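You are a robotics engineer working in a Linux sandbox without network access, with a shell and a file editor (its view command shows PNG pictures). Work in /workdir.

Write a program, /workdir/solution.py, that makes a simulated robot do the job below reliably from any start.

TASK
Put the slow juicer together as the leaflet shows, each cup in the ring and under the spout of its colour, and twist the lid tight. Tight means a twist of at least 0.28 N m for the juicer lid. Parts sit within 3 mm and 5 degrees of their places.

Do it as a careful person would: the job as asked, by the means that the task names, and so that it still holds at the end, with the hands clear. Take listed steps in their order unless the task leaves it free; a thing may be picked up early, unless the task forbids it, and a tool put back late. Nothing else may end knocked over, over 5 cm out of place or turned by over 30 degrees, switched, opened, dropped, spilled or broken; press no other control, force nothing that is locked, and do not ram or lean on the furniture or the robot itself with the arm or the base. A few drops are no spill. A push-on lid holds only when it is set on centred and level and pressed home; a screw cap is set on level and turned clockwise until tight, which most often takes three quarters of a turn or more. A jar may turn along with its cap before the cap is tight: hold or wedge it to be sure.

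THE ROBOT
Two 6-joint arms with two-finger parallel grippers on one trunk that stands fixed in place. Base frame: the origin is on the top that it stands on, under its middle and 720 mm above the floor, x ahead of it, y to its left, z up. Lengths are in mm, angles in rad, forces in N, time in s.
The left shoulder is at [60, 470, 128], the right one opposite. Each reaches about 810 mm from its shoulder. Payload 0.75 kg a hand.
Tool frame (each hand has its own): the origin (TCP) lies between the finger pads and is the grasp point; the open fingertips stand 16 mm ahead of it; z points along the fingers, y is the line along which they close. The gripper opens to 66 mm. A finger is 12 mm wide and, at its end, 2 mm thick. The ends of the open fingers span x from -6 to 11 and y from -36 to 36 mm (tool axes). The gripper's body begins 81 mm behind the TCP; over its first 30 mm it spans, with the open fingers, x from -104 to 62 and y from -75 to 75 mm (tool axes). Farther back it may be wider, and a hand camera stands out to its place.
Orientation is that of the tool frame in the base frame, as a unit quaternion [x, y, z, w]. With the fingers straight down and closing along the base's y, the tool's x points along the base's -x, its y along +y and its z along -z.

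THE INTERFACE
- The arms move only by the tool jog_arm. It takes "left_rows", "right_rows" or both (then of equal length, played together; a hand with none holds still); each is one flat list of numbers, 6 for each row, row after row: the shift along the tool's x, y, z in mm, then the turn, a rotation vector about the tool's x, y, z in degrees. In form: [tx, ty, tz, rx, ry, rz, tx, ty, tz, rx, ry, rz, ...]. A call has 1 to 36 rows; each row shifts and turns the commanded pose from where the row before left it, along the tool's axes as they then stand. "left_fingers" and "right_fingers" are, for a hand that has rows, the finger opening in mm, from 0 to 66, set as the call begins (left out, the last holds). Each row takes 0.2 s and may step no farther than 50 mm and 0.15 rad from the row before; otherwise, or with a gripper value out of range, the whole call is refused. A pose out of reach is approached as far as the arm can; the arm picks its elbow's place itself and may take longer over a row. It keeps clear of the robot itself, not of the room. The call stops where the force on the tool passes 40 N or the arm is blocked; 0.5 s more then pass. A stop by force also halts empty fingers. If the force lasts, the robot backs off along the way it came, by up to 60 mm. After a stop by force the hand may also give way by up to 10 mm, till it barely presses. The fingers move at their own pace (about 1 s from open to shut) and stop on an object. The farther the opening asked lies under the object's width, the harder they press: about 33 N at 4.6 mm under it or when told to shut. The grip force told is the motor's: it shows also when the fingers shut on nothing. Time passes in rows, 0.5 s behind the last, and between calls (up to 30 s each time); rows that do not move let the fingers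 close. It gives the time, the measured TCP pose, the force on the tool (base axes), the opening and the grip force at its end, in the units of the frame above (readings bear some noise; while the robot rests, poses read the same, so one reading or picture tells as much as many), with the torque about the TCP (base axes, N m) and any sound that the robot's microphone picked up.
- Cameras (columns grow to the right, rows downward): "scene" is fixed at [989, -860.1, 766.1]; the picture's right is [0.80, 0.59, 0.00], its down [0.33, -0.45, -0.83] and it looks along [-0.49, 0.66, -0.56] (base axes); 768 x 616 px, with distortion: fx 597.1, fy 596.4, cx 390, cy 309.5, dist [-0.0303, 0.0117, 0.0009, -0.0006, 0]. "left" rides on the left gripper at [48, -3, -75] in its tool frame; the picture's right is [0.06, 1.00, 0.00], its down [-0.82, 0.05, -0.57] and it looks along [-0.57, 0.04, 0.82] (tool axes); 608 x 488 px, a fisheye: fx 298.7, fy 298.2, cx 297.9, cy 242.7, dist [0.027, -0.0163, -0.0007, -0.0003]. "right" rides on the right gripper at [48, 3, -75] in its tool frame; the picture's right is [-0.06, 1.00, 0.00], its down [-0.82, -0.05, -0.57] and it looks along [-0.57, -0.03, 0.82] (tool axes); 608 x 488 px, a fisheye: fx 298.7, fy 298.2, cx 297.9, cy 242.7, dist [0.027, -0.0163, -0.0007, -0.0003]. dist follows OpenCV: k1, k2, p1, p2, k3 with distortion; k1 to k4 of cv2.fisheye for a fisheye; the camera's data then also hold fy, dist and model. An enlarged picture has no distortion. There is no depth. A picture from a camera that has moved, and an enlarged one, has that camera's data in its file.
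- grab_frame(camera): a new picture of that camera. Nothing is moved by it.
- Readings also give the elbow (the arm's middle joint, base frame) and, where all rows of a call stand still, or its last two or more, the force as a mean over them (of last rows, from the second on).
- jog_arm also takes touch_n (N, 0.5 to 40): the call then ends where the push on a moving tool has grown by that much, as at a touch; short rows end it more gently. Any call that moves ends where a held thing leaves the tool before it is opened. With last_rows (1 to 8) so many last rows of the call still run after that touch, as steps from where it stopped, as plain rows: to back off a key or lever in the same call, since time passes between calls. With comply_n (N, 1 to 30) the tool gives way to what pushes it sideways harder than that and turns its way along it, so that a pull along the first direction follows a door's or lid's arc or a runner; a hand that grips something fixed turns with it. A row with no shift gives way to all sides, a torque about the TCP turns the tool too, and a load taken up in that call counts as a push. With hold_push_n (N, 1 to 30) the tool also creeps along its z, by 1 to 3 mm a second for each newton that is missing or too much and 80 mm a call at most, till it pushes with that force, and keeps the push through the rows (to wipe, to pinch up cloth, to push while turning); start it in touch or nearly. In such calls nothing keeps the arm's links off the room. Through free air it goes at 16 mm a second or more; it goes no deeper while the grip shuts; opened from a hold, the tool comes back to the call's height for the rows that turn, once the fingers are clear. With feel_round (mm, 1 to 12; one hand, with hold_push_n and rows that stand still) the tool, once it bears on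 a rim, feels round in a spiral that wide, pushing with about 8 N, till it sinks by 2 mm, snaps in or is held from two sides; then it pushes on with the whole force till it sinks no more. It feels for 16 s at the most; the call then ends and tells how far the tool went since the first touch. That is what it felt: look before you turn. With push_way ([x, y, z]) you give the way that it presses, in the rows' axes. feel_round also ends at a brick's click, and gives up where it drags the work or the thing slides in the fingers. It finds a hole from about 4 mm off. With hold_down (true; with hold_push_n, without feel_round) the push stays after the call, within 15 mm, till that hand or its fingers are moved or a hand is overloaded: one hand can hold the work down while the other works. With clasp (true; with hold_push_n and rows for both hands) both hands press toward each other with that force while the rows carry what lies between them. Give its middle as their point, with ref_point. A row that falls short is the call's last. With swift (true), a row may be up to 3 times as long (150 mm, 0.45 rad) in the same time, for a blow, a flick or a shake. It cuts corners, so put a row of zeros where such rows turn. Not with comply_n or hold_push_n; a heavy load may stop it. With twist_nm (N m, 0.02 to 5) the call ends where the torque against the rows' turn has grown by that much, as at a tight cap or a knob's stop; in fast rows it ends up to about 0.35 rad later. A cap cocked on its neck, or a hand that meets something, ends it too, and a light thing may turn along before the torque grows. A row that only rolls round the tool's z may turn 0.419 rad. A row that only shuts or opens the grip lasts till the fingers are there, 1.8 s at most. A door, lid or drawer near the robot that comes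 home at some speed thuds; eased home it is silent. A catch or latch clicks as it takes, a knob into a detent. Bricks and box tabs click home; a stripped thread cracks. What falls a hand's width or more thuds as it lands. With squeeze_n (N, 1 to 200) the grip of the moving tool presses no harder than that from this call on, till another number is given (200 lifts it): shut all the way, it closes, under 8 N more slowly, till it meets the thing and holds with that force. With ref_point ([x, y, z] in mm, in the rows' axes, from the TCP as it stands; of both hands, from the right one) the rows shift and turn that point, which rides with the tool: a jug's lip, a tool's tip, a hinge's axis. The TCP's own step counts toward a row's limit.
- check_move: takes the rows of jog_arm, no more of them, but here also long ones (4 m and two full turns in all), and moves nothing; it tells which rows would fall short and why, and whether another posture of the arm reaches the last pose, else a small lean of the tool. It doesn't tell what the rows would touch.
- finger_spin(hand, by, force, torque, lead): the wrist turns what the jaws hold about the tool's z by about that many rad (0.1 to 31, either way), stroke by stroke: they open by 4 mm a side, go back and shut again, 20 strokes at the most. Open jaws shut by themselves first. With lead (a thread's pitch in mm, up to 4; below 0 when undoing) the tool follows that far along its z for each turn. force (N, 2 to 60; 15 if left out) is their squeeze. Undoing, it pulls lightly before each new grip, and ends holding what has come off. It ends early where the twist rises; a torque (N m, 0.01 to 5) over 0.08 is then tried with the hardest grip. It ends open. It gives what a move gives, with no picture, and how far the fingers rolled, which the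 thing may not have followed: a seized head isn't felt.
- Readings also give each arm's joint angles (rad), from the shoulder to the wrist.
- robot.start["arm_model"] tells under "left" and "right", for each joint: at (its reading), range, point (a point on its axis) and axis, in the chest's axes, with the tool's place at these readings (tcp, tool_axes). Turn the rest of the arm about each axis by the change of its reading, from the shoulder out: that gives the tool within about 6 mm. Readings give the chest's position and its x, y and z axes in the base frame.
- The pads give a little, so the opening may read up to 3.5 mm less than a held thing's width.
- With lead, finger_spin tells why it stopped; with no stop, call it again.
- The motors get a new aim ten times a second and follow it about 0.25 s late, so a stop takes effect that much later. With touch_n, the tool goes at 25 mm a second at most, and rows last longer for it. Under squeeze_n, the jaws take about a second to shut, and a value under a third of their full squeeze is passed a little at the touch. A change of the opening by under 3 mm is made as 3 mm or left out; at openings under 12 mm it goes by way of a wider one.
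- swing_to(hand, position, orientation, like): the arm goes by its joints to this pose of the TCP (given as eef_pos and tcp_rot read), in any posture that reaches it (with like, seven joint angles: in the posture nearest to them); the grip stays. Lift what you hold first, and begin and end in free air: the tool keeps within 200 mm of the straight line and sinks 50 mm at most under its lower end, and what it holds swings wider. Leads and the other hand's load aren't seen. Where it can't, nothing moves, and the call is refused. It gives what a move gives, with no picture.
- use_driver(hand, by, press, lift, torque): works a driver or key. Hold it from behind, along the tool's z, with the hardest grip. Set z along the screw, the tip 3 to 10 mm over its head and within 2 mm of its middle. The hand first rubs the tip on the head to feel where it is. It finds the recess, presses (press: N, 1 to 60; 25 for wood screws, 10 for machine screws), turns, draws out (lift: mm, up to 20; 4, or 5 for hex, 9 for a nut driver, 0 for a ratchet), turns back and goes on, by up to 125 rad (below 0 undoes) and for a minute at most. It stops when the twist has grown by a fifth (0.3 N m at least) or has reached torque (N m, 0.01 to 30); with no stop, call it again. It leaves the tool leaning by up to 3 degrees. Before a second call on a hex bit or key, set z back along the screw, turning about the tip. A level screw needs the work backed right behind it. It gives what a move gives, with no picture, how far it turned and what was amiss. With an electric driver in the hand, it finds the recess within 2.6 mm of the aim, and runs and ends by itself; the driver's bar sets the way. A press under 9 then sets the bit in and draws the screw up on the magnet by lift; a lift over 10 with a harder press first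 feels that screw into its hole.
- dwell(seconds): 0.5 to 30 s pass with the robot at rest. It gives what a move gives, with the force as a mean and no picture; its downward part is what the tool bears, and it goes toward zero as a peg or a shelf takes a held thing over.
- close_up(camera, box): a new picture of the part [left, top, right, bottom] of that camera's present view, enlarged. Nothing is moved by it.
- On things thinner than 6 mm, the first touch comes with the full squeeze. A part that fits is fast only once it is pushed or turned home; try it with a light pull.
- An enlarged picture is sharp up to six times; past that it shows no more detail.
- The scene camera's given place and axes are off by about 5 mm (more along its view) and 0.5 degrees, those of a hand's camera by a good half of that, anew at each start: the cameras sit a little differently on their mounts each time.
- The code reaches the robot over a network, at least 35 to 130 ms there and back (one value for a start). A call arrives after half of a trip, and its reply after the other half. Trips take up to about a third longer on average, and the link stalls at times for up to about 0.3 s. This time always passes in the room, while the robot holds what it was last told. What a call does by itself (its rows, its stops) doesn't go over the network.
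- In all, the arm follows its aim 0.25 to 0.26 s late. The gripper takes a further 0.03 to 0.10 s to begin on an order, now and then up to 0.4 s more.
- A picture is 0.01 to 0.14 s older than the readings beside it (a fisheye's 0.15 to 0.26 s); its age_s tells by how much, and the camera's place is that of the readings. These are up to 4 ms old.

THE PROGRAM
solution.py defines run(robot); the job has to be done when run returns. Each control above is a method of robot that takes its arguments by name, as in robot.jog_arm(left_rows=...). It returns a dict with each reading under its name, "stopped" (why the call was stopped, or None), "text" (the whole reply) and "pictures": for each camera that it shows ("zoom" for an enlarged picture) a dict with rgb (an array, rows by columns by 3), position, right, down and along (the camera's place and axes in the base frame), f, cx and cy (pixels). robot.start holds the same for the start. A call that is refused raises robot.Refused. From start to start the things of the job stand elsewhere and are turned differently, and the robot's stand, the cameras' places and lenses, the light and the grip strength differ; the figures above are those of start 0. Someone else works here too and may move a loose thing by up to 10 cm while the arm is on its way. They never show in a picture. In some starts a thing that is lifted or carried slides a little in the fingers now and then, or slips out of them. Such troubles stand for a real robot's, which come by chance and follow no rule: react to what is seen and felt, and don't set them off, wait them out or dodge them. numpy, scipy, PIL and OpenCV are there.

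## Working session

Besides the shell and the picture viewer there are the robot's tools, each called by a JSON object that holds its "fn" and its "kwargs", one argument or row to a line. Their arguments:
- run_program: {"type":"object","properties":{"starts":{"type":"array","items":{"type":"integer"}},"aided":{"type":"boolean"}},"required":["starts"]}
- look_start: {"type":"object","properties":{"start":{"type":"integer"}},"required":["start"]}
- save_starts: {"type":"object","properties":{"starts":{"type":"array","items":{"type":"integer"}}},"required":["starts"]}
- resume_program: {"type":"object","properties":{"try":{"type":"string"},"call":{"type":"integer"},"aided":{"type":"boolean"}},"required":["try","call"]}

Start 0 reads:
time_s: 0.0
left_eef_pos: [291.2, 201.7, 287.0]
left_tcp_rot: [0.003, 1.0, 0.007, -0.006]
left_contact_force: [-0.3, -0.7, 0.4]
left_ft_torque: [-0.03, -0.04, 0.02]
left_width: 65.9
left_grasp_force: 0.0
left_joint angles: [0.86, 0.016, 0.0, 1.356, 0.0, 1.791, 0.855]
left_elbow: [102.0, 420.8, 427.1]
right_eef_pos: [379.6, -643.5, 249.6]
right_tcp_rot: [0.003, 1.0, 0.006, -0.013]
right_contact_force: [-0.5, 0.9, -0.7]
right_ft_torque: [-0.03, 0.0, 0.03]
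right_width: 65.9
right_grasp_force: 0.2
right_joint angles: [-0.496, 0.037, 0.0, 1.456, -0.003, 1.679, -0.492]
right_elbow: [122.0, -504.1, 426.0]
chest position: [0.1, -0.1, 127.8]
chest axes: [[1.0, 0.0, 0.0], [0.0, 1.0, 0.0], [0.0, 0.0, 1.0]]
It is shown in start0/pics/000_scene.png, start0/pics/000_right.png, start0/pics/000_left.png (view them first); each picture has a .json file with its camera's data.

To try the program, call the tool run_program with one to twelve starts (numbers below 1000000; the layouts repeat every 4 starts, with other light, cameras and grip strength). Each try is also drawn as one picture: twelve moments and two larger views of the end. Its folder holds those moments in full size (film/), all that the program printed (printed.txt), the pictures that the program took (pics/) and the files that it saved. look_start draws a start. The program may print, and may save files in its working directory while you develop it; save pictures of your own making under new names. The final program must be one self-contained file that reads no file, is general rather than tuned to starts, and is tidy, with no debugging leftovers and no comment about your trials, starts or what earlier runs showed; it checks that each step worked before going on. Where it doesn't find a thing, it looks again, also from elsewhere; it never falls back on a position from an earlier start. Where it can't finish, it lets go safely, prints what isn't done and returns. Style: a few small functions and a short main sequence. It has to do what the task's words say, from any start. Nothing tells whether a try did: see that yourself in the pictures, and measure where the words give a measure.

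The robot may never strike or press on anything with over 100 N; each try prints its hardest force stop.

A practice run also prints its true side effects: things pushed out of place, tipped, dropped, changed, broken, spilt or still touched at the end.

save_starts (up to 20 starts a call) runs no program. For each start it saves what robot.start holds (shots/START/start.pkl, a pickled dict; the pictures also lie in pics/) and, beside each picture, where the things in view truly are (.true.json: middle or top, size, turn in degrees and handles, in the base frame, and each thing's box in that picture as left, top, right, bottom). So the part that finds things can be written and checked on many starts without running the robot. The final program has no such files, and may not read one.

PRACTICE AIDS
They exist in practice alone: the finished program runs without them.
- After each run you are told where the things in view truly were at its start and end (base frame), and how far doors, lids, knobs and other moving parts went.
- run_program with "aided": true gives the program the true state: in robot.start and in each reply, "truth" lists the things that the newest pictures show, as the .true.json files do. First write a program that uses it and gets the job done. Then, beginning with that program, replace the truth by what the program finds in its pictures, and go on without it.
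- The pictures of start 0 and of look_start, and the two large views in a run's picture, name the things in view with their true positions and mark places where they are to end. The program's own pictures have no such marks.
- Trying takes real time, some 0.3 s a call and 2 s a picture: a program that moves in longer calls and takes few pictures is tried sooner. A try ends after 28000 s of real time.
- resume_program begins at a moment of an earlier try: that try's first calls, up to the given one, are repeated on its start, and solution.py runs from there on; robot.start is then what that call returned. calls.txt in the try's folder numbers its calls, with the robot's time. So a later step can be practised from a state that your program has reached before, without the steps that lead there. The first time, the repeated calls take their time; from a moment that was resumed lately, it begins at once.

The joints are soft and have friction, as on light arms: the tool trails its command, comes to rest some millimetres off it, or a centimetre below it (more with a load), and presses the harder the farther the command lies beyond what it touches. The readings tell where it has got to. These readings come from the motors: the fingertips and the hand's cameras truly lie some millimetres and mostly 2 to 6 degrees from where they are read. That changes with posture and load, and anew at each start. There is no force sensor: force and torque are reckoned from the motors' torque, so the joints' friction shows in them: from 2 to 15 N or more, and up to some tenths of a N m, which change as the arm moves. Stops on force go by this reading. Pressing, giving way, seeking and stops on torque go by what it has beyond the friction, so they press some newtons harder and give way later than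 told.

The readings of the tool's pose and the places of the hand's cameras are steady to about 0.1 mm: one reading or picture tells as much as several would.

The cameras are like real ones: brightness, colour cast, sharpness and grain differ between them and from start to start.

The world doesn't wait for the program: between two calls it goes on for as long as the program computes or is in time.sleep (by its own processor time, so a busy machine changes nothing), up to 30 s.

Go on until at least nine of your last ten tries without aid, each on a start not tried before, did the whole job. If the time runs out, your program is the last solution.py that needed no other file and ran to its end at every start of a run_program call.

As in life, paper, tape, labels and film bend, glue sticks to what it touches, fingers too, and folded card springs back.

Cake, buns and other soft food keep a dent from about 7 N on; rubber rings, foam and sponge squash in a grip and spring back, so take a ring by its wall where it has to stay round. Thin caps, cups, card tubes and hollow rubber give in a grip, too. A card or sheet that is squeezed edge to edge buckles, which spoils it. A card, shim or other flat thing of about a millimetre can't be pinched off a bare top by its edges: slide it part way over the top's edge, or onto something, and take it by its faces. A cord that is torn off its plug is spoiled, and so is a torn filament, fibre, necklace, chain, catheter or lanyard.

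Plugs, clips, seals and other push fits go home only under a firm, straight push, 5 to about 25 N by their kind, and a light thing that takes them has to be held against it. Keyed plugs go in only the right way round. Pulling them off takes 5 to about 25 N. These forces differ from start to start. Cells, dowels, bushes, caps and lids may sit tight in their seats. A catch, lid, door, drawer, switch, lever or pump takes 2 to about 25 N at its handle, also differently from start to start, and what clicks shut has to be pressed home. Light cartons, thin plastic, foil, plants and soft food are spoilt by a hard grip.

```bash
cd /workdir; ls -laR . | head -50; cat start0/pics/*.json; nproc; python3 -c "import cv2, scipy, numpy; print(cv2.__version__, scipy.__version__, numpy.__version__)"; pip list 2>/dev/null
```

```text
.:
total 16
drwxr-xr-x  4 agent agent 4096 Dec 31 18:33 .
drwxr-xr-x 22 root  root  4096 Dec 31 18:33 ..
drwxr-xr-x  2 agent agent 4096 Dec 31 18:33 pics
drwxr-xr-x  3 agent agent 4096 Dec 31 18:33 start0

./pics:
total 8
drwxr-xr-x 2 agent agent 4096 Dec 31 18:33 .
drwxr-xr-x 4 agent agent 4096 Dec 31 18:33 ..

./start0:
total 12
drwxr-xr-x 3 agent agent 4096 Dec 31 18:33 .
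drwxr-xr-x 4 agent agent 4096 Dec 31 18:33 ..
drwxr-xr-x 2 agent agent 4096 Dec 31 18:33 pics

./start0/pics:
total 1592
drwxr-xr-x 2 agent agent   4096 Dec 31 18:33 .
drwxr-xr-x 3 agent agent   4096 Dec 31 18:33 ..
-rw-r--r-- 1 agent agent    272 Jan  1  1970 000_left.json
-rw-r--r-- 1 agent agent 465806 Jan  1  1970 000_left.png
-rw-r--r-- 1 agent agent    272 Jan  1  1970 000_right.json
-rw-r--r-- 1 agent agent 409391 Jan  1  1970 000_right.png
-rw-r--r-- 1 agent agent    274 Jan  1  1970 000_scene.json
-rw-r--r-- 1 agent agent 730757 Jan  1  1970 000_scene.png
{"position": [244.7, 197.9, 362.0], "right": [-0.0545, 0.9984, 0.0166], "down": [0.8245, 0.0356, 0.5647], "along": [0.5632, 0.0444, -0.8252], "f": 298.7, "cx": 297.9, "cy": 242.7, "fy": 298.2, "dist": [0.027, -0.0163, -0.0007, -0.0003], "model": "fisheye", "age_s": 0.209}{"position": [332.2, -641.3, 326.2], "right": [0.0655, 0.9978, 0.0103], "down": [0.832, -0.0604, 0.5514], "along": [0.5508, -0.0275, -0.8341], "f": 298.7, "cx": 297.9, "cy": 242.7, "fy": 298.2, "dist": [0.027, -0.0163, -0.0007, -0.0003], "model": "fisheye", "age_s": 0.23}{"position": [989.0, -860.1, 766.1], "right": [0.8041, 0.5944, 0.0], "down": [0.3346, -0.4526, -0.8266], "along": [-0.4914, 0.6647, -0.5628], "f": 597.1, "cx": 390.0, "cy": 309.5, "fy": 596.4, "dist": [-0.0303, 0.0117, 0.0009, -0.0006, 0], "model": "radial", "age_s": 0.024}2
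4.12.0 1.16.1 2.3.5
```

View /workdir/start0/pics/000_scene.png

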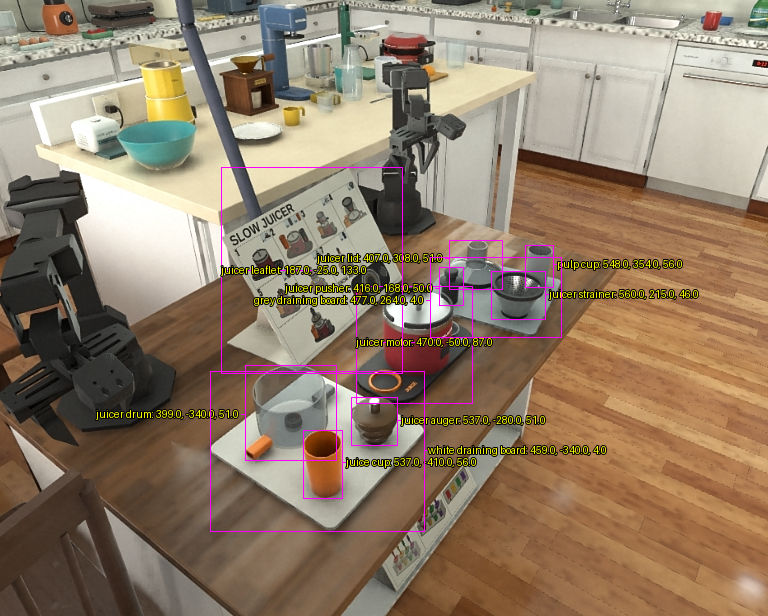

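View /workdir/start0/pics/000_right.png

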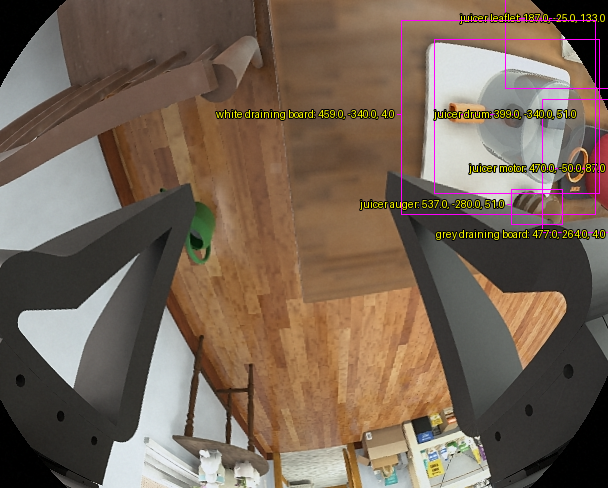

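View /workdir/start0/pics/000_left.png

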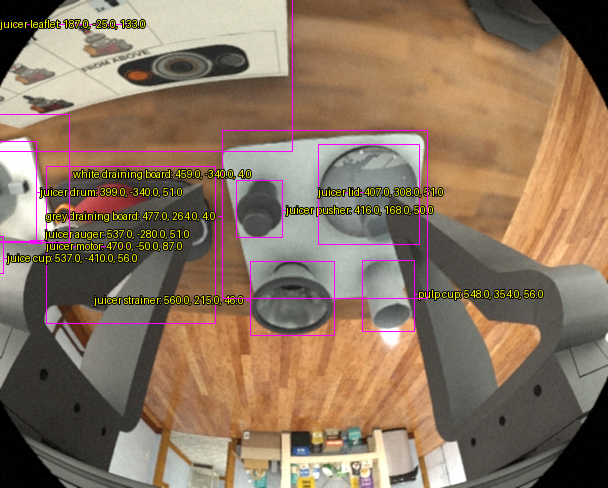

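{"fn": "save_starts", "kwargs": {
  "starts": [0,1,2,3,4,5,6,7,8,9,10,11,12,13,14,15,16,17,18,19]
}}

```text
shots/0: start.pkl, pics/000_scene.true.json, pics/000_right.true.json, pics/000_left.true.json
shots/1: start.pkl, pics/000_scene.true.json, pics/000_right.true.json, pics/000_left.true.json
shots/2: start.pkl, pics/000_scene.true.json, pics/000_right.true.json, pics/000_left.true.json
shots/3: start.pkl, pics/000_scene.true.json, pics/000_right.true.json, pics/000_left.true.json
shots/4: start.pkl, pics/000_scene.true.json, pics/000_right.true.json, pics/000_left.true.json
shots/5: start.pkl, pics/000_scene.true.json, pics/000_right.true.json, pics/000_left.true.json
shots/6: start.pkl, pics/000_scene.true.json, pics/000_right.true.json, pics/000_left.true.json
shots/7: start.pkl, pics/000_scene.true.json, pics/000_right.true.json, pics/000_left.true.json
shots/8: start.pkl, pics/000_scene.true.json, pics/000_right.true.json, pics/000_left.true.json
shots/9: start.pkl, pics/000_scene.true.json, pics/000_right.true.json, pics/000_left.true.json
shots/10: start.pkl, pics/000_scene.true.json, pics/000_right.true.json, pics/000_left.true.json
shots/11: start.pkl, pics/000_scene.true.json, pics/000_right.true.json, pics/000_left.true.json
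shots/12: start.pkl, pics/000_scene.true.json, pics/000_right.true.json, pics/000_left.true.json
shots/13: start.pkl, pics/000_scene.true.json, pics/000_right.true.json, pics/000_left.true.json
shots/14: start.pkl, pics/000_scene.true.json, pics/000_right.true.json, pics/000_left.true.json
shots/15: start.pkl, pics/000_scene.true.json, pics/000_right.true.json, pics/000_left.true.json
shots/16: start.pkl, pics/000_scene.true.json, pics/000_right.true.json, pics/000_left.true.json
shots/17: start.pkl, pics/000_scene.true.json, pics/000_right.true.json, pics/000_left.true.json
shots/18: start.pkl, pics/000_scene.true.json, pics/000_right.true.json, pics/000_left.true.json
shots/19: start.pkl, pics/000_scene.true.json, pics/000_right.true.json, pics/000_left.true.json
```

{"fn": "look_start", "kwargs": {
  "start": 1
}}

```text
time_s: 0.0
left_eef_pos: [290.3, 203.9, 301.6]
left_tcp_rot: [0.001, 1.0, 0.007, -0.006]
left_contact_force: [-0.6, -0.1, -0.1]
left_ft_torque: [0.05, 0.04, 0.0]
left_width: 66.0
left_grasp_force: 0.0
left_joint angles: [0.857, 0.019, 0.0, 1.3, 0.0, 1.841, 0.855]
left_elbow: [103.2, 421.1, 427.2]
right_eef_pos: [387.9, -627.9, 250.3]
right_tcp_rot: [0.003, 1.0, 0.005, -0.013]
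right_contact_force: [-0.1, 0.7, -1.0]
right_ft_torque: [-0.03, -0.02, 0.0]
right_width: 66.0
right_grasp_force: 0.1
right_joint angles: [-0.447, 0.037, 0.0, 1.452, -0.002, 1.681, -0.443]
right_elbow: [123.9, -501.0, 426.1]
chest position: [-0.1, 0.1, 128.1]
chest axes: [[1.0, 0.0, 0.0], [0.0, 1.0, 0.0], [0.0, 0.0, 1.0]]
pictures: runs/002_start1/pics/000_scene.png, runs/002_start1/pics/000_right.png, runs/002_start1/pics/000_left.png
```

{"fn": "look_start", "kwargs": {
  "start": 2
}}

```text
time_s: 0.0
left_eef_pos: [362.1, 331.5, 262.2]
left_tcp_rot: [0.001, 1.0, 0.004, -0.009]
left_contact_force: [-0.1, 0.3, 0.4]
left_ft_torque: [0.01, 0.04, 0.0]
left_width: 65.9
left_grasp_force: 0.1
left_joint angles: [0.429, -0.072, 0.0, 1.541, 0.0, 1.693, 0.428]
left_elbow: [95.0, 454.0, 432.1]
right_eef_pos: [300.5, -469.6, 324.0]
right_tcp_rot: [0.002, 1.0, -0.001, -0.009]
right_contact_force: [-0.5, 0.3, 0.0]
right_ft_torque: [0.02, -0.02, 0.0]
right_width: 65.9
right_grasp_force: 0.1
right_joint angles: [0.003, -0.332, 0.0, 1.588, -0.002, 1.902, 0.005]
right_elbow: [18.1, -469.9, 431.1]
chest position: [0.1, -0.1, 128.0]
chest axes: [[1.0, 0.0, 0.0], [0.0, 1.0, 0.0], [0.0, 0.0, 1.0]]
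pictures: runs/003_start2/pics/000_scene.png, runs/003_start2/pics/000_right.png, runs/003_start2/pics/000_left.png
```

{"fn": "look_start", "kwargs": {
  "start": 3
}}

```text
time_s: 0.0
left_eef_pos: [320.3, 269.5, 298.9]
left_tcp_rot: [0.002, 1.0, 0.005, -0.008]
left_contact_force: [0.3, -0.7, -0.1]
left_ft_torque: [0.01, 0.0, 0.01]
left_width: 66.1
left_grasp_force: 0.1
left_joint angles: [0.656, -0.065, 0.0, 1.41, 0.002, 1.817, 0.651]
left_elbow: [92.0, 446.0, 431.2]
right_eef_pos: [386.4, -630.6, 251.9]
right_tcp_rot: [0.002, 1.0, 0.005, -0.012]
right_contact_force: [0.0, -0.3, -0.2]
right_ft_torque: [0.0, -0.03, 0.01]
right_width: 66.1
right_grasp_force: 0.0
right_joint angles: [-0.456, 0.037, 0.0, 1.447, -0.002, 1.686, -0.454]
right_elbow: [123.0, -501.0, 426.0]
chest position: [0.1, 0.1, 127.9]
chest axes: [[1.0, -0.0002, 0.0], [0.0002, 1.0, 0.0], [0.0, 0.0, 1.0]]
pictures: runs/004_start3/pics/000_scene.png, runs/004_start3/pics/000_right.png, runs/004_start3/pics/000_left.png
```

View /workdir/runs/002_start1/pics/000_scene.png

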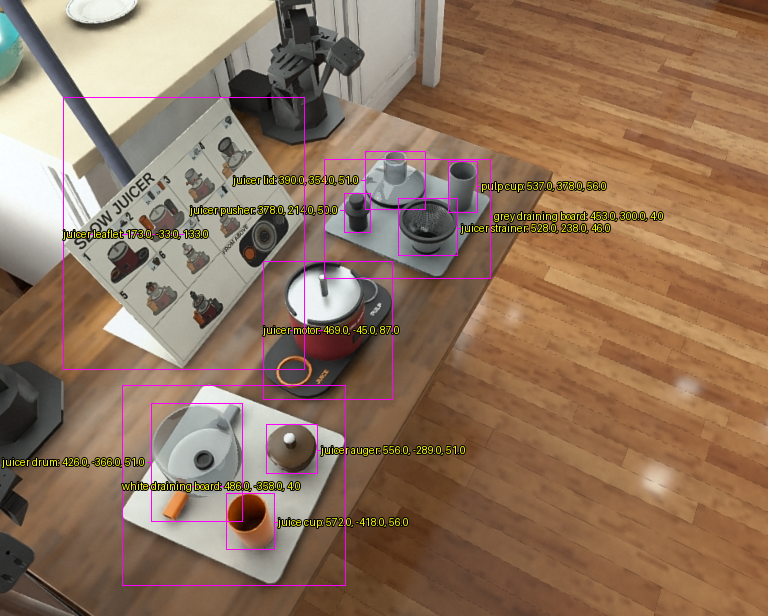

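View /workdir/runs/003_start2/pics/000_scene.png

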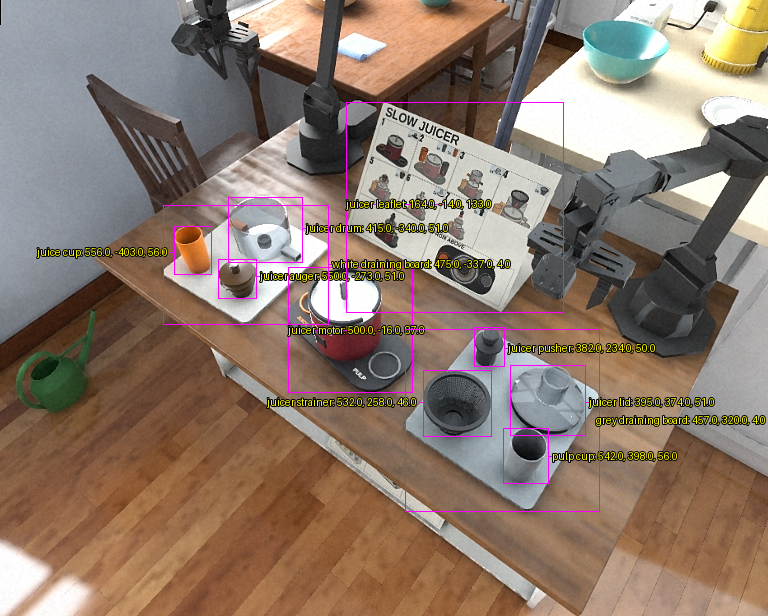

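View /workdir/runs/004_start3/pics/000_scene.png

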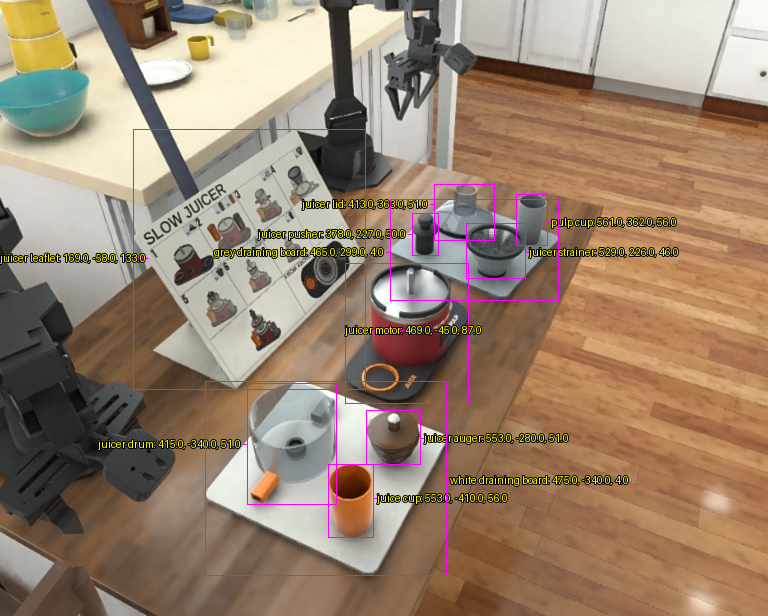

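```bash
cd /workdir; cat shots/0/pics/000_scene.true.json; echo; python3 -c "
import pickle
s=pickle.load(open('shots/0/start.pkl','rb'))
for k,v in s.items():
    if k=='pictures':
        for c,p in v.items(): print(c,{a:(b if a!='rgb' else b.shape) for a,b in p.items()})
    else: print(k,v)
"
```

```text
{"time_s": 0.0, "things": [{"name": "juicer motor", "centre": [470.0, -50.0, 87.0], "size": [286.0, 140.0, 173.0], "yaw": 89.0, "tilt": 0, "foot_top_z": [0.0, 173.0], "box": [356, 286, 472, 403]}, {"name": "juice cup", "centre": [537.0, -410.0, 56.0], "size": [58.0, 55.0, 95.0], "yaw": 90.0, "tilt": 0, "foot_top_z": [8.0, 103.0], "box": [303, 430, 342, 498]}, {"name": "pulp cup", "centre": [548.0, 354.0, 56.0], "size": [58.0, 55.0, 95.0], "yaw": 99.0, "tilt": 0, "foot_top_z": [8.0, 103.0], "box": [525, 245, 553, 287]}, {"name": "juicer drum", "centre": [399.0, -340.0, 51.0], "size": [206.0, 122.0, 85.0], "yaw": 90.0, "tilt": 0, "foot_top_z": [8.0, 93.0], "box": [245, 365, 336, 460]}, {"name": "juicer strainer", "centre": [560.0, 215.0, 46.0], "size": [116.0, 116.0, 75.0], "yaw": 99.0, "tilt": 0, "foot_top_z": [8.0, 83.0], "box": [491, 271, 545, 319]}, {"name": "juicer auger", "centre": [537.0, -280.0, 51.0], "size": [80.0, 80.0, 85.0], "yaw": 90.0, "tilt": 0, "foot_top_z": [8.0, 93.0], "box": [351, 397, 397, 445]}, {"name": "juicer pusher", "centre": [416.0, 168.0, 50.0], "size": [54.0, 54.0, 84.0], "yaw": 99.0, "tilt": 0, "foot_top_z": [8.0, 92.0], "box": [439, 267, 463, 305]}, {"name": "juicer lid", "centre": [407.0, 308.0, 51.0], "size": [133.0, 131.0, 85.0], "yaw": 99.0, "tilt": 0, "foot_top_z": [8.0, 93.0], "box": [449, 240, 502, 289]}, {"name": "juicer leaflet", "centre": [187.0, -25.0, 133.0], "size": [420.0, 193.0, 265.0], "yaw": 95.0, "tilt": 0, "foot_top_z":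 [0.0, 265.0], "box": [221, 167, 402, 373]}, {"name": "grey draining board", "centre": [477.0, 264.0, 4.0], "size": [260.0, 280.0, 8.0], "yaw": 99.0, "tilt": 0, "foot_top_z": [0.0, 8.0], "box": [430, 257, 561, 337]}, {"name": "white draining board", "centre": [459.0, -340.0, 4.0], "size": [260.0, 280.0, 8.0], "yaw": 90.0, "tilt": 0, "foot_top_z": [0.0, 8.0], "box": [210, 371, 424, 531]}]}
stopped None
text time_s: 0.0
left_eef_pos: [291.2, 201.7, 287.0]
left_tcp_rot: [0.003, 1.0, 0.007, -0.006]
left_contact_force: [-0.3, -0.7, 0.4]
left_ft_torque: [-0.03, -0.04, 0.02]
left_width: 65.9
left_grasp_force: 0.0
left_joint angles: [0.86, 0.016, 0.0, 1.356, 0.0, 1.791, 0.855]
left_elbow: [102.0, 420.8, 427.1]
right_eef_pos: [379.6, -643.5, 249.6]
right_tcp_rot: [0.003, 1.0, 0.006, -0.013]
right_contact_force: [-0.5, 0.9, -0.7]
right_ft_torque: [-0.03, 0.0, 0.03]
right_width: 65.9
right_grasp_force: 0.2
right_joint angles: [-0.496, 0.037, 0.0, 1.456, -0.003, 1.679, -0.492]
right_elbow: [122.0, -504.1, 426.0]
chest position: [0.1, -0.1, 127.8]
chest axes: [[1.0, 0.0, 0.0], [0.0, 1.0, 0.0], [0.0, 0.0, 1.0]]
time_s 0.0
left_eef_pos [291.2, 201.7, 287.0]
left_tcp_rot [0.003, 1.0, 0.007, -0.006]
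left_contact_force [-0.3, -0.7, 0.4]
left_ft_torque [-0.03, -0.04, 0.02]
left_width 65.9
left_grasp_force 0.0
left_joint angles [0.86, 0.016, 0.0, 1.356, 0.0, 1.791, 0.855]
left_elbow [102.0, 420.8, 427.1]
right_eef_pos [379.6, -643.5, 249.6]
right_tcp_rot [0.003, 1.0, 0.006, -0.013]
right_contact_force [-0.5, 0.9, -0.7]
right_ft_torque [-0.03, 0.0, 0.03]
right_width 65.9
right_grasp_force 0.2
right_joint angles [-0.496, 0.037, 0.0, 1.456, -0.003, 1.679, -0.492]
right_elbow [122.0, -504.1, 426.0]
chest position [0.1, -0.1, 127.8]
chest axes [[1.0, 0.0, 0.0], [0.0, 1.0, 0.0], [0.0, 0.0, 1.0]]
scene {'position': array([ 989. , -860.1,  766.1]), 'right': array([0.8041, 0.5944, 0.    ]), 'down': array([ 0.3346, -0.4526, -0.8266]), 'along': array([-0.4914,  0.6647, -0.5628]), 'f': 597.1, 'cx': 390.0, 'cy': 309.5, 'fy': 596.4, 'dist': array([-0.0303,  0.0117,  0.0009, -0.0006,  0.    ]), 'model': 'radial', 'age_s': 0.024, 'rgb': (616, 768, 3)}
right {'position': array([ 332.2, -641.3,  326.2]), 'right': array([0.0655, 0.9978, 0.0103]), 'down': array([ 0.832 , -0.0604,  0.5514]), 'along': array([ 0.5508, -0.0275, -0.8341]), 'f': 298.7, 'cx': 297.9, 'cy': 242.7, 'fy': 298.2, 'dist': array([ 0.027 , -0.0163, -0.0007, -0.0003]), 'model': 'fisheye', 'age_s': 0.23, 'rgb': (488, 608, 3)}
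left {'position': array([244.7, 197.9, 362. ]), 'right': array([-0.0545,  0.9984,  0.0166]), 'down': array([0.8245, 0.0356, 0.5647]), 'along': array([ 0.5632,  0.0444, -0.8252]), 'f': 298.7, 'cx': 297.9, 'cy': 242.7, 'fy': 298.2, 'dist': array([ 0.027 , -0.0163, -0.0007, -0.0003]), 'model': 'fisheye', 'age_s': 0.209, 'rgb': (488, 608, 3)}
arm_model {'left': {'at': [0.85975, 0.01501, 0.0, 1.3563, 0.0007, 1.79036, 0.85451], 'range': [[-3.05433, 3.05433], [-1.81514, 1.22173], [0.0, 0.0], [0.03491, 3.10669], [-3.05433, 3.05433], [-1.8326, 2.19911], [-3.05433, 3.05433]], 'point': [[60.0, 470.0, -48.0], [60.0, 470.0, 0.0], [60.0, 470.0, 0.0], [101.8, 421.5, 299.1], [229.7, 273.0, 338.8], [293.7, 198.7, 358.6], [292.3, 200.3, 253.9]], 'axis': [[0.0, 0.0, -1.0], [0.7577, 0.6527, 0.0], [0.0, 0.0, 0.0], [0.7577, 0.6527, 0.0], [-0.6397, 0.7426, -0.1982], [0.7577, 0.6526, -0.0006], [0.0136, -0.0148, 0.9998]], 'slides': [False, False, False, False, False, False, False], 'tcp': [291.1, 201.7, 158.9], 'tool_axes': [[-0.9999, 0.0044, 0.0129], [0.0046, 0.9999, 0.0147], [-0.0128, 0.0148, -0.9998]]}, 'right': {'at': [-0.4962, 0.03683, 0.0, 1.45508, -0.00314, 1.67953, -0.49253], 'range': [[-3.05433, 3.05433], [-1.81514, 1.22173], [0.0, 0.0], [0.03491, 3.10669], [-3.05433, 3.05433], [-1.8326, 2.19911], [-3.05433, 3.05433]], 'point': [[60.0, -470.0, -48.0], [60.0, -470.0, 0.0], [60.0, -470.0, 0.0], [122.1, -503.6, 297.6], [297.4, -598.5, 313.4], [385.1, -646.0, 321.3], [382.2, -644.8, 216.6]], 'axis': [[0.0, 0.0, 1.0], [0.4761, 0.8794, 0.0], [0.0, 0.0, 0.0], [0.4761, 0.8794, 0.0], [0.8767, -0.4746, 0.0788], [0.4763, 0.8793, -0.003], [-0.0276, 0.0115, -0.9996]], 'slides': [False, False, False, False, False, False, False], 'tcp': [379.6, -643.7, 121.6], 'tool_axes': [[-0.9996, 0.0046, 0.0269],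 [0.0049, 0.9999, 0.0114], [-0.0268, 0.0115, -0.9996]]}}
```

```bash
cd /workdir; cat > solution.py <<'E'
def run(robot):
    r=robot.close_up(camera="scene", box=[340,95,570,320])
    print({k:v for k,v in r.items() if k!='pictures'})
    for c,p in r['pictures'].items(): print(c,{a:(b if a!='rgb' else b.shape) for a,b in p.items()})
    for box in ([365,105,485,205],[445,135,565,235],[345,170,465,270],[420,215,540,315],[215,185,335,285],[165,210,285,310],[280,262,420,395],[410,355,510,445],[495,350,600,445],[455,315,525,380]):
        robot.close_up(camera="scene", box=box)
E
python3 - <<'E'
import json,glob
for s in range(20):
    t=json.load(open(f'/workdir/shots/{s}/pics/000_scene.true.json'))
    import pickle
    st=pickle.load(open(f'/workdir/shots/{s}/start.pkl','rb'))
    p=st['pictures']['scene']
    print(s,p['position'],p['along'],p['f'],st['left_eef_pos'],st['right_eef_pos'])
    print('   ',' | '.join(f"{x['name'].split()[-1] if 'cup' not in x['name'] else x['name']} {x['centre'][:2]} {x['yaw']}" for x in t['things']))
E
```

```text
0 [ 989.  -860.1  766.1] [-0.4914  0.6647 -0.5628] 597.1 [291.2, 201.7, 287.0] [379.6, -643.5, 249.6]
    motor [470.0, -50.0] 89.0 | juice cup [537.0, -410.0] 90.0 | pulp cup [548.0, 354.0] 99.0 | drum [399.0, -340.0] 90.0 | strainer [560.0, 215.0] 99.0 | auger [537.0, -280.0] 90.0 | pusher [416.0, 168.0] 99.0 | lid [407.0, 308.0] 99.0 | leaflet [187.0, -25.0] 95.0 | board [477.0, 264.0] 99.0 | board [459.0, -340.0] 90.0
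1 [ 906.4 -597.  1036.2] [-0.2867  0.5151 -0.8077] 653.8 [290.3, 203.9, 301.6] [387.9, -627.9, 250.3]
    motor [469.0, -45.0] 86.0 | juice cup [572.0, -418.0] 97.0 | pulp cup [537.0, 378.0] 90.0 | drum [426.0, -366.0] 97.0 | strainer [528.0, 238.0] 90.0 | auger [556.0, -289.0] 97.0 | pusher [378.0, 214.0] 90.0 | lid [390.0, 354.0] 90.0 | leaflet [173.0, -33.0] 92.0 | board [453.0, 300.0] 90.0 | board [486.0, -358.0] 97.0
2 [987.1 460.4 927.4] [-0.4996 -0.3831 -0.7769] 564.6 [362.1, 331.5, 262.2] [300.5, -469.6, 324.0]
    motor [500.0, -16.0] 81.0 | juice cup [556.0, -403.0] 93.0 | pulp cup [542.0, 398.0] 90.0 | drum [415.0, -340.0] 93.0 | strainer [532.0, 258.0] 90.0 | auger [550.0, -273.0] 93.0 | pusher [382.0, 234.0] 90.0 | lid [395.0, 374.0] 90.0 | board [457.0, 320.0] 90.0 | board [475.0, -337.0] 93.0 | leaflet [164.0, -14.0] 91.0
3 [ 835.2 -856.3  852.3] [-0.3401  0.6822 -0.6472] 678.6 [320.3, 269.5, 298.9] [386.4, -630.6, 251.9]
    motor [469.0, -45.0] 88.0 | juice cup [553.0, -410.0] 90.0 | pulp cup [561.0, 362.0] 81.0 | drum [415.0, -340.0] 90.0 | strainer [529.0, 226.0] 81.0 | auger [553.0, -280.0] 90.0 | pusher [378.0, 227.0] 81.0 | lid [413.0, 363.0] 81.0 | board [465.0, 299.0] 81.0 | board [475.0, -340.0] 90.0 | leaflet [169.0, -58.0] 86.0
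4 [1041.3  588.8  742.4] [-0.5839 -0.5347 -0.6109] 754.3 [364.2, 260.6, 262.1] [379.6, -643.9, 250.4]
    motor [470.0, -50.0] 89.0 | juice cup [537.0, -410.0] 90.0 | pulp cup [548.0, 354.0] 99.0 | drum [399.0, -340.0] 90.0 | strainer [561.0, 214.0] 99.0 | auger [537.0, -280.0] 90.0 | pusher [416.0, 168.0] 99.0 | lid [407.0, 308.0] 99.0 | board [477.0, 264.0] 99.0 | leaflet [187.0, -25.0] 95.0 | board [459.0, -340.0] 90.0
5 [ 992.  -721.4 1228.7] [-0.3611  0.4809 -0.799 ] 793.5 [279.0, 219.3, 296.7] [300.2, -469.2, 324.0]
    motor [469.0, -45.0] 86.0 | juice cup [572.0, -418.0] 97.0 | pulp cup [537.0, 378.0] 90.0 | drum [426.0, -366.0] 97.0 | strainer [528.0, 238.0] 90.0 | auger [556.0, -289.0] 97.0 | pusher [378.0, 214.0] 90.0 | lid [390.0, 354.0] 90.0 | leaflet [173.0, -33.0] 92.0 | board [453.0, 300.0] 90.0 | board [486.0, -358.0] 97.0
6 [ 910.8 -568.5  883.4] [-0.3338  0.5607 -0.7577] 613.1 [310.0, 282.0, 292.7] [284.2, -40.6, 260.0]
    motor [500.0, -16.0] 81.0 | juice cup [556.0, -403.0] 93.0 | pulp cup [542.0, 398.0] 90.0 | drum [415.0, -340.0] 93.0 | strainer [532.0, 258.0] 90.0 | auger [550.0, -273.0] 93.0 | pusher [382.0, 234.0] 90.0 | lid [395.0, 374.0] 90.0 | leaflet [164.0, -14.0] 91.0 | board [457.0, 320.0] 90.0 | board [475.0, -337.0] 93.0
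7 [940.  627.9 838.1] [-0.4854 -0.547  -0.682 ] 680.6 [361.6, 323.5, 262.5] [386.7, -630.7, 252.0]
    motor [469.0, -45.0] 88.0 | juice cup [553.0, -410.0] 90.0 | pulp cup [561.0, 362.0] 81.0 | drum [415.0, -340.0] 90.0 | strainer [529.0, 226.0] 81.0 | auger [553.0, -280.0] 90.0 | pusher [378.0, 227.0] 81.0 | lid [413.0, 363.0] 81.0 | board [465.0, 299.0] 81.0 | board [475.0, -340.0] 90.0
8 [ 837.4 -706.6  827.4] [-0.3704  0.6168 -0.6946] 592.5 [340.1, 243.6, 262.0] [300.6, -469.7, 324.3]
    motor [470.0, -50.0] 89.0 | juice cup [537.0, -410.0] 90.0 | pulp cup [548.0, 354.0] 99.0 | drum [399.0, -340.0] 90.0 | strainer [560.0, 215.0] 99.0 | auger [537.0, -280.0] 90.0 | pusher [416.0, 168.0] 99.0 | lid [407.0, 308.0] 99.0 | board [477.0, 264.0] 99.0 | leaflet [187.0, -25.0] 95.0 | board [459.0, -340.0] 90.0
9 [ 764.4 -576.4  970.5] [-0.1983  0.5239 -0.8284] 559.1 [279.4, 218.7, 293.3] [286.2, -23.1, 260.0]
    motor [469.0, -45.0] 86.0 | juice cup [572.0, -418.0] 97.0 | pulp cup [537.0, 378.0] 90.0 | drum [426.0, -366.0] 97.0 | strainer [528.0, 238.0] 90.0 | auger [556.0, -289.0] 97.0 | pusher [378.0, 214.0] 90.0 | lid [391.0, 354.0] 90.0 | leaflet [173.0, -33.0] 92.0 | board [453.0, 300.0] 90.0
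10 [1065.1 -529.2  837. ] [-0.5588  0.4653 -0.6865] 528.1 [309.8, 282.0, 295.4] [300.2, -469.5, 324.0]
    motor [500.0, -16.0] 81.0 | juice cup [556.0, -403.0] 93.0 | pulp cup [542.0, 398.0] 90.0 | drum [415.0, -340.0] 93.0 | strainer [532.0, 258.0] 90.0 | auger [550.0, -273.0] 93.0 | pusher [382.0, 234.0] 90.0 | lid [395.0, 374.0] 90.0 | board [457.0, 320.0] 90.0 | board [475.0, -337.0] 93.0 | leaflet [164.0, -14.0] 91.0
11 [ 725.3 -719.5  813.8] [-0.2     0.6754 -0.7098] 600.3 [314.7, 276.2, 314.0] [283.6, -45.1, 260.2]
    motor [469.0, -45.0] 88.0 | juice cup [553.0, -410.0] 90.0 | pulp cup [561.0, 362.0] 81.0 | drum [415.0, -340.0] 90.0 | strainer [529.0, 226.0] 81.0 | auger [553.0, -280.0] 90.0 | pusher [378.0, 227.0] 81.0 | lid [413.0, 363.0] 81.0 | leaflet [169.0, -58.0] 86.0 | board [465.0, 299.0] 81.0 | board [475.0, -340.0] 90.0
12 [ 885.7 -792.3  909.8] [-0.2738  0.673  -0.6871] 739.8 [358.9, 301.4, 286.8] [379.7, -643.8, 250.0]
    motor [470.0, -50.0] 89.0 | juice cup [537.0, -410.0] 90.0 | pulp cup [548.0, 354.0] 99.0 | drum [399.0, -340.0] 90.0 | strainer [560.0, 215.0] 99.0 | auger [537.0, -280.0] 90.0 | pusher [416.0, 168.0] 99.0 | lid [407.0, 308.0] 99.0 | board [477.0, 264.0] 99.0 | board [459.0, -340.0] 90.0 | leaflet [187.0, -25.0] 95.0
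13 [1039.5  568.9  768.5] [-0.5704 -0.5051 -0.6477] 736.8 [293.6, 299.8, 349.0] [286.3, -22.1, 260.3]
    motor [469.0, -45.0] 86.0 | juice cup [572.0, -418.0] 97.0 | pulp cup [537.0, 378.0] 90.0 | drum [426.0, -366.0] 97.0 | strainer [528.0, 238.0] 90.0 | auger [556.0, -289.0] 97.0 | pusher [378.0, 214.0] 90.0 | lid [391.0, 354.0] 90.0 | leaflet [173.0, -33.0] 92.0 | board [453.0, 300.0] 90.0
14 [ 853.2 -884.   781.6] [-0.3672  0.7196 -0.5893] 684.2 [302.3, 290.6, 320.6] [392.9, -616.5, 253.8]
    motor [500.0, -16.0] 81.0 | juice cup [556.0, -403.0] 93.0 | pulp cup [542.0, 398.0] 90.0 | drum [415.0, -340.0] 93.0 | strainer [532.0, 258.0] 90.0 | auger [550.0, -273.0] 93.0 | pusher [382.0, 234.0] 90.0 | lid [395.0, 374.0] 90.0 | board [457.0, 320.0] 90.0 | board [475.0, -337.0] 93.0 | leaflet [164.0, -14.0] 91.0
15 [1089.3  625.4  711.4] [-0.6241 -0.5396 -0.5652] 762.7 [363.3, 363.2, 286.5] [386.5, -630.5, 251.8]
    motor [469.0, -45.0] 88.0 | juice cup [553.0, -410.0] 90.0 | pulp cup [561.0, 362.0] 81.0 | drum [415.0, -340.0] 90.0 | strainer [529.0, 226.0] 81.0 | auger [553.0, -280.0] 90.0 | pusher [378.0, 227.0] 81.0 | lid [413.0, 363.0] 81.0 | board [465.0, 299.0] 81.0 | board [475.0, -340.0] 90.0
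16 [1035.6 -653.6  699.1] [-0.4918  0.6429 -0.5873] 685.1 [371.0, 282.7, 262.0] [281.9, -57.7, 260.6]
    motor [470.0, -50.0] 89.0 | juice cup [537.0, -410.0] 90.0 | pulp cup [548.0, 354.0] 99.0 | drum [399.0, -340.0] 90.0 | strainer [561.0, 214.0] 99.0 | auger [537.0, -280.0] 90.0 | pusher [416.0, 168.0] 99.0 | lid [407.0, 308.0] 99.0 | leaflet [187.0, -25.0] 95.0 | board [477.0, 264.0] 99.0 | board [459.0, -340.0] 90.0
17 [ 863.   426.4 1034.2] [-0.3172 -0.306  -0.8976] 643.4 [281.6, 215.9, 301.8] [387.8, -627.9, 250.1]
    motor [469.0, -45.0] 86.0 | juice cup [572.0, -418.0] 97.0 | pulp cup [537.0, 378.0] 90.0 | drum [426.0, -366.0] 97.0 | strainer [528.0, 238.0] 90.0 | auger [556.0, -289.0] 97.0 | pusher [378.0, 214.0] 90.0 | lid [390.0, 354.0] 90.0 | leaflet [173.0, -33.0] 92.0 | board [453.0, 300.0] 90.0 | board [486.0, -358.0] 97.0
18 [890.8 691.  773.7] [-0.4443 -0.6317 -0.6352] 634.5 [293.0, 300.0, 340.3] [300.2, -469.5, 323.9]
    motor [500.0, -16.0] 81.0 | juice cup [556.0, -403.0] 93.0 | pulp cup [542.0, 398.0] 90.0 | drum [415.0, -340.0] 93.0 | strainer [532.0, 258.0] 90.0 | auger [550.0, -273.0] 93.0 | pusher [382.0, 234.0] 90.0 | lid [395.0, 374.0] 90.0 | board [457.0, 320.0] 90.0 | board [475.0, -337.0] 93.0 | leaflet [164.0, -14.0] 91.0
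19 [ 889.6  434.1 1035.2] [-0.3557 -0.3175 -0.879 ] 654.8 [296.5, 295.8, 319.5] [386.4, -630.8, 251.9]
    motor [469.0, -45.0] 88.0 | juice cup [553.0, -410.0] 90.0 | pulp cup [561.0, 362.0] 81.0 | drum [415.0, -340.0] 90.0 | strainer [529.0, 226.0] 81.0 | auger [553.0, -280.0] 90.0 | pusher [378.0, 227.0] 81.0 | lid [413.0, 363.0] 81.0 | board [465.0, 299.0] 81.0 | board [475.0, -340.0] 90.0 | leaflet [169.0, -58.0] 86.0
```

{"fn": "run_program", "kwargs": {
  "starts": [2]
}}

```text
start 2: the program ran to its end; ended at 1 s after 11 calls; force stops 0; side effects: none; picture: runs/005_start2/film.png
truly, at the start (base frame, mm): juicer motor middle [500.0, -16.0, 87.0], turned 81.0 degrees; juice cup middle [556.0, -403.0, 56.0], turned 93.0 degrees; pulp cup middle [542.0, 398.0, 56.0], turned 90.0 degrees; juicer drum middle [415.0, -340.0, 51.0], turned 93.0 degrees; juicer strainer middle [532.0, 258.0, 46.0], turned 90.0 degrees; juicer auger middle [550.0, -273.0, 51.0], turned 93.0 degrees; juicer pusher middle [382.0, 234.0, 50.0], turned 90.0 degrees; juicer lid middle [395.0, 374.0, 51.0], turned 90.0 degrees; grey draining board middle [457.0, 320.0, 4.0], turned 90.0 degrees; white draining board middle [475.0, -337.0, 4.0], turned 93.0 degrees; juicer leaflet middle [164.0, -14.0, 133.0], turned 91.0 degrees
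truly, at the end (base frame, mm): juicer motor middle [500.0, -16.0, 87.0], turned 81.0 degrees; juice cup middle [556.0, -403.0, 56.0], turned 93.0 degrees; pulp cup middle [542.0, 398.0, 56.0], turned 90.0 degrees; juicer drum middle [415.0, -340.0, 51.0], turned 93.0 degrees; juicer strainer middle [532.0, 258.0, 46.0], turned 90.0 degrees; juicer auger middle [550.0, -273.0, 51.0], turned 93.0 degrees; juicer pusher middle [382.0, 234.0, 50.0], turned 90.0 degrees; juicer lid middle [395.0, 374.0, 51.0], turned 90.0 degrees; grey draining board middle [457.0, 320.0, 4.0], turned 90.0 degrees; white draining board middle [475.0, -337.0, 4.0], turned 93.0 degrees; juicer leaflet middle [164.0, -14.0, 133.0], turned 91.0 degrees
{'stopped': None, 'text': '2.71 times; it has an f, cx and cy of its own', '2.71 times; it has an f, cx and cy of its own': ''}
zoom {'position': array([987.1, 460.4, 927.4]), 'right': array([-0.6085,  0.7936,  0.    ]), 'down': array([ 0.6166,  0.4728, -0.6296]), 'along': array([-0.4996, -0.3831, -0.7769]), 'f': 1527.5, 'cx': 206.2, 'cy': 585.9, 'age_s': 0.044, 'rgb': (614, 768, 3)}
```

```bash
cd /workdir; ls -R runs/005_start2; cat runs/005_start2/calls.txt
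```

```text
runs/005_start2:
calls.txt
film
film.png
pics
printed.txt
solution.py

runs/005_start2/film:
00_0s.png
01_0s.png
02_0s.png
03_0s.png
04_0s.png
05_0s.png
06_1s.png
07_1s.png
08_1s.png
09_1s.png
10_1s.png
11_1s.png

runs/005_start2/pics:
000_left.json
000_left.png
000_right.json
000_right.png
000_scene.json
000_scene.png
001_zoom.json
001_zoom.png
002_zoom.json
002_zoom.png
003_zoom.json
003_zoom.png
004_zoom.json
004_zoom.png
005_zoom.json
005_zoom.png
006_zoom.json
006_zoom.png
007_zoom.json
007_zoom.png
008_zoom.json
008_zoom.png
009_zoom.json
009_zoom.png
010_zoom.json
010_zoom.png
011_zoom.json
011_zoom.png
1 0.1 s close_up
2 0.2 s close_up
3 0.3 s close_up
4 0.4 s close_up
5 0.5 s close_up
6 0.6 s close_up
7 0.7 s close_up
8 0.8 s close_up
9 0.9 s close_up
10 1.0 s close_up
11 1.1 s close_up
```

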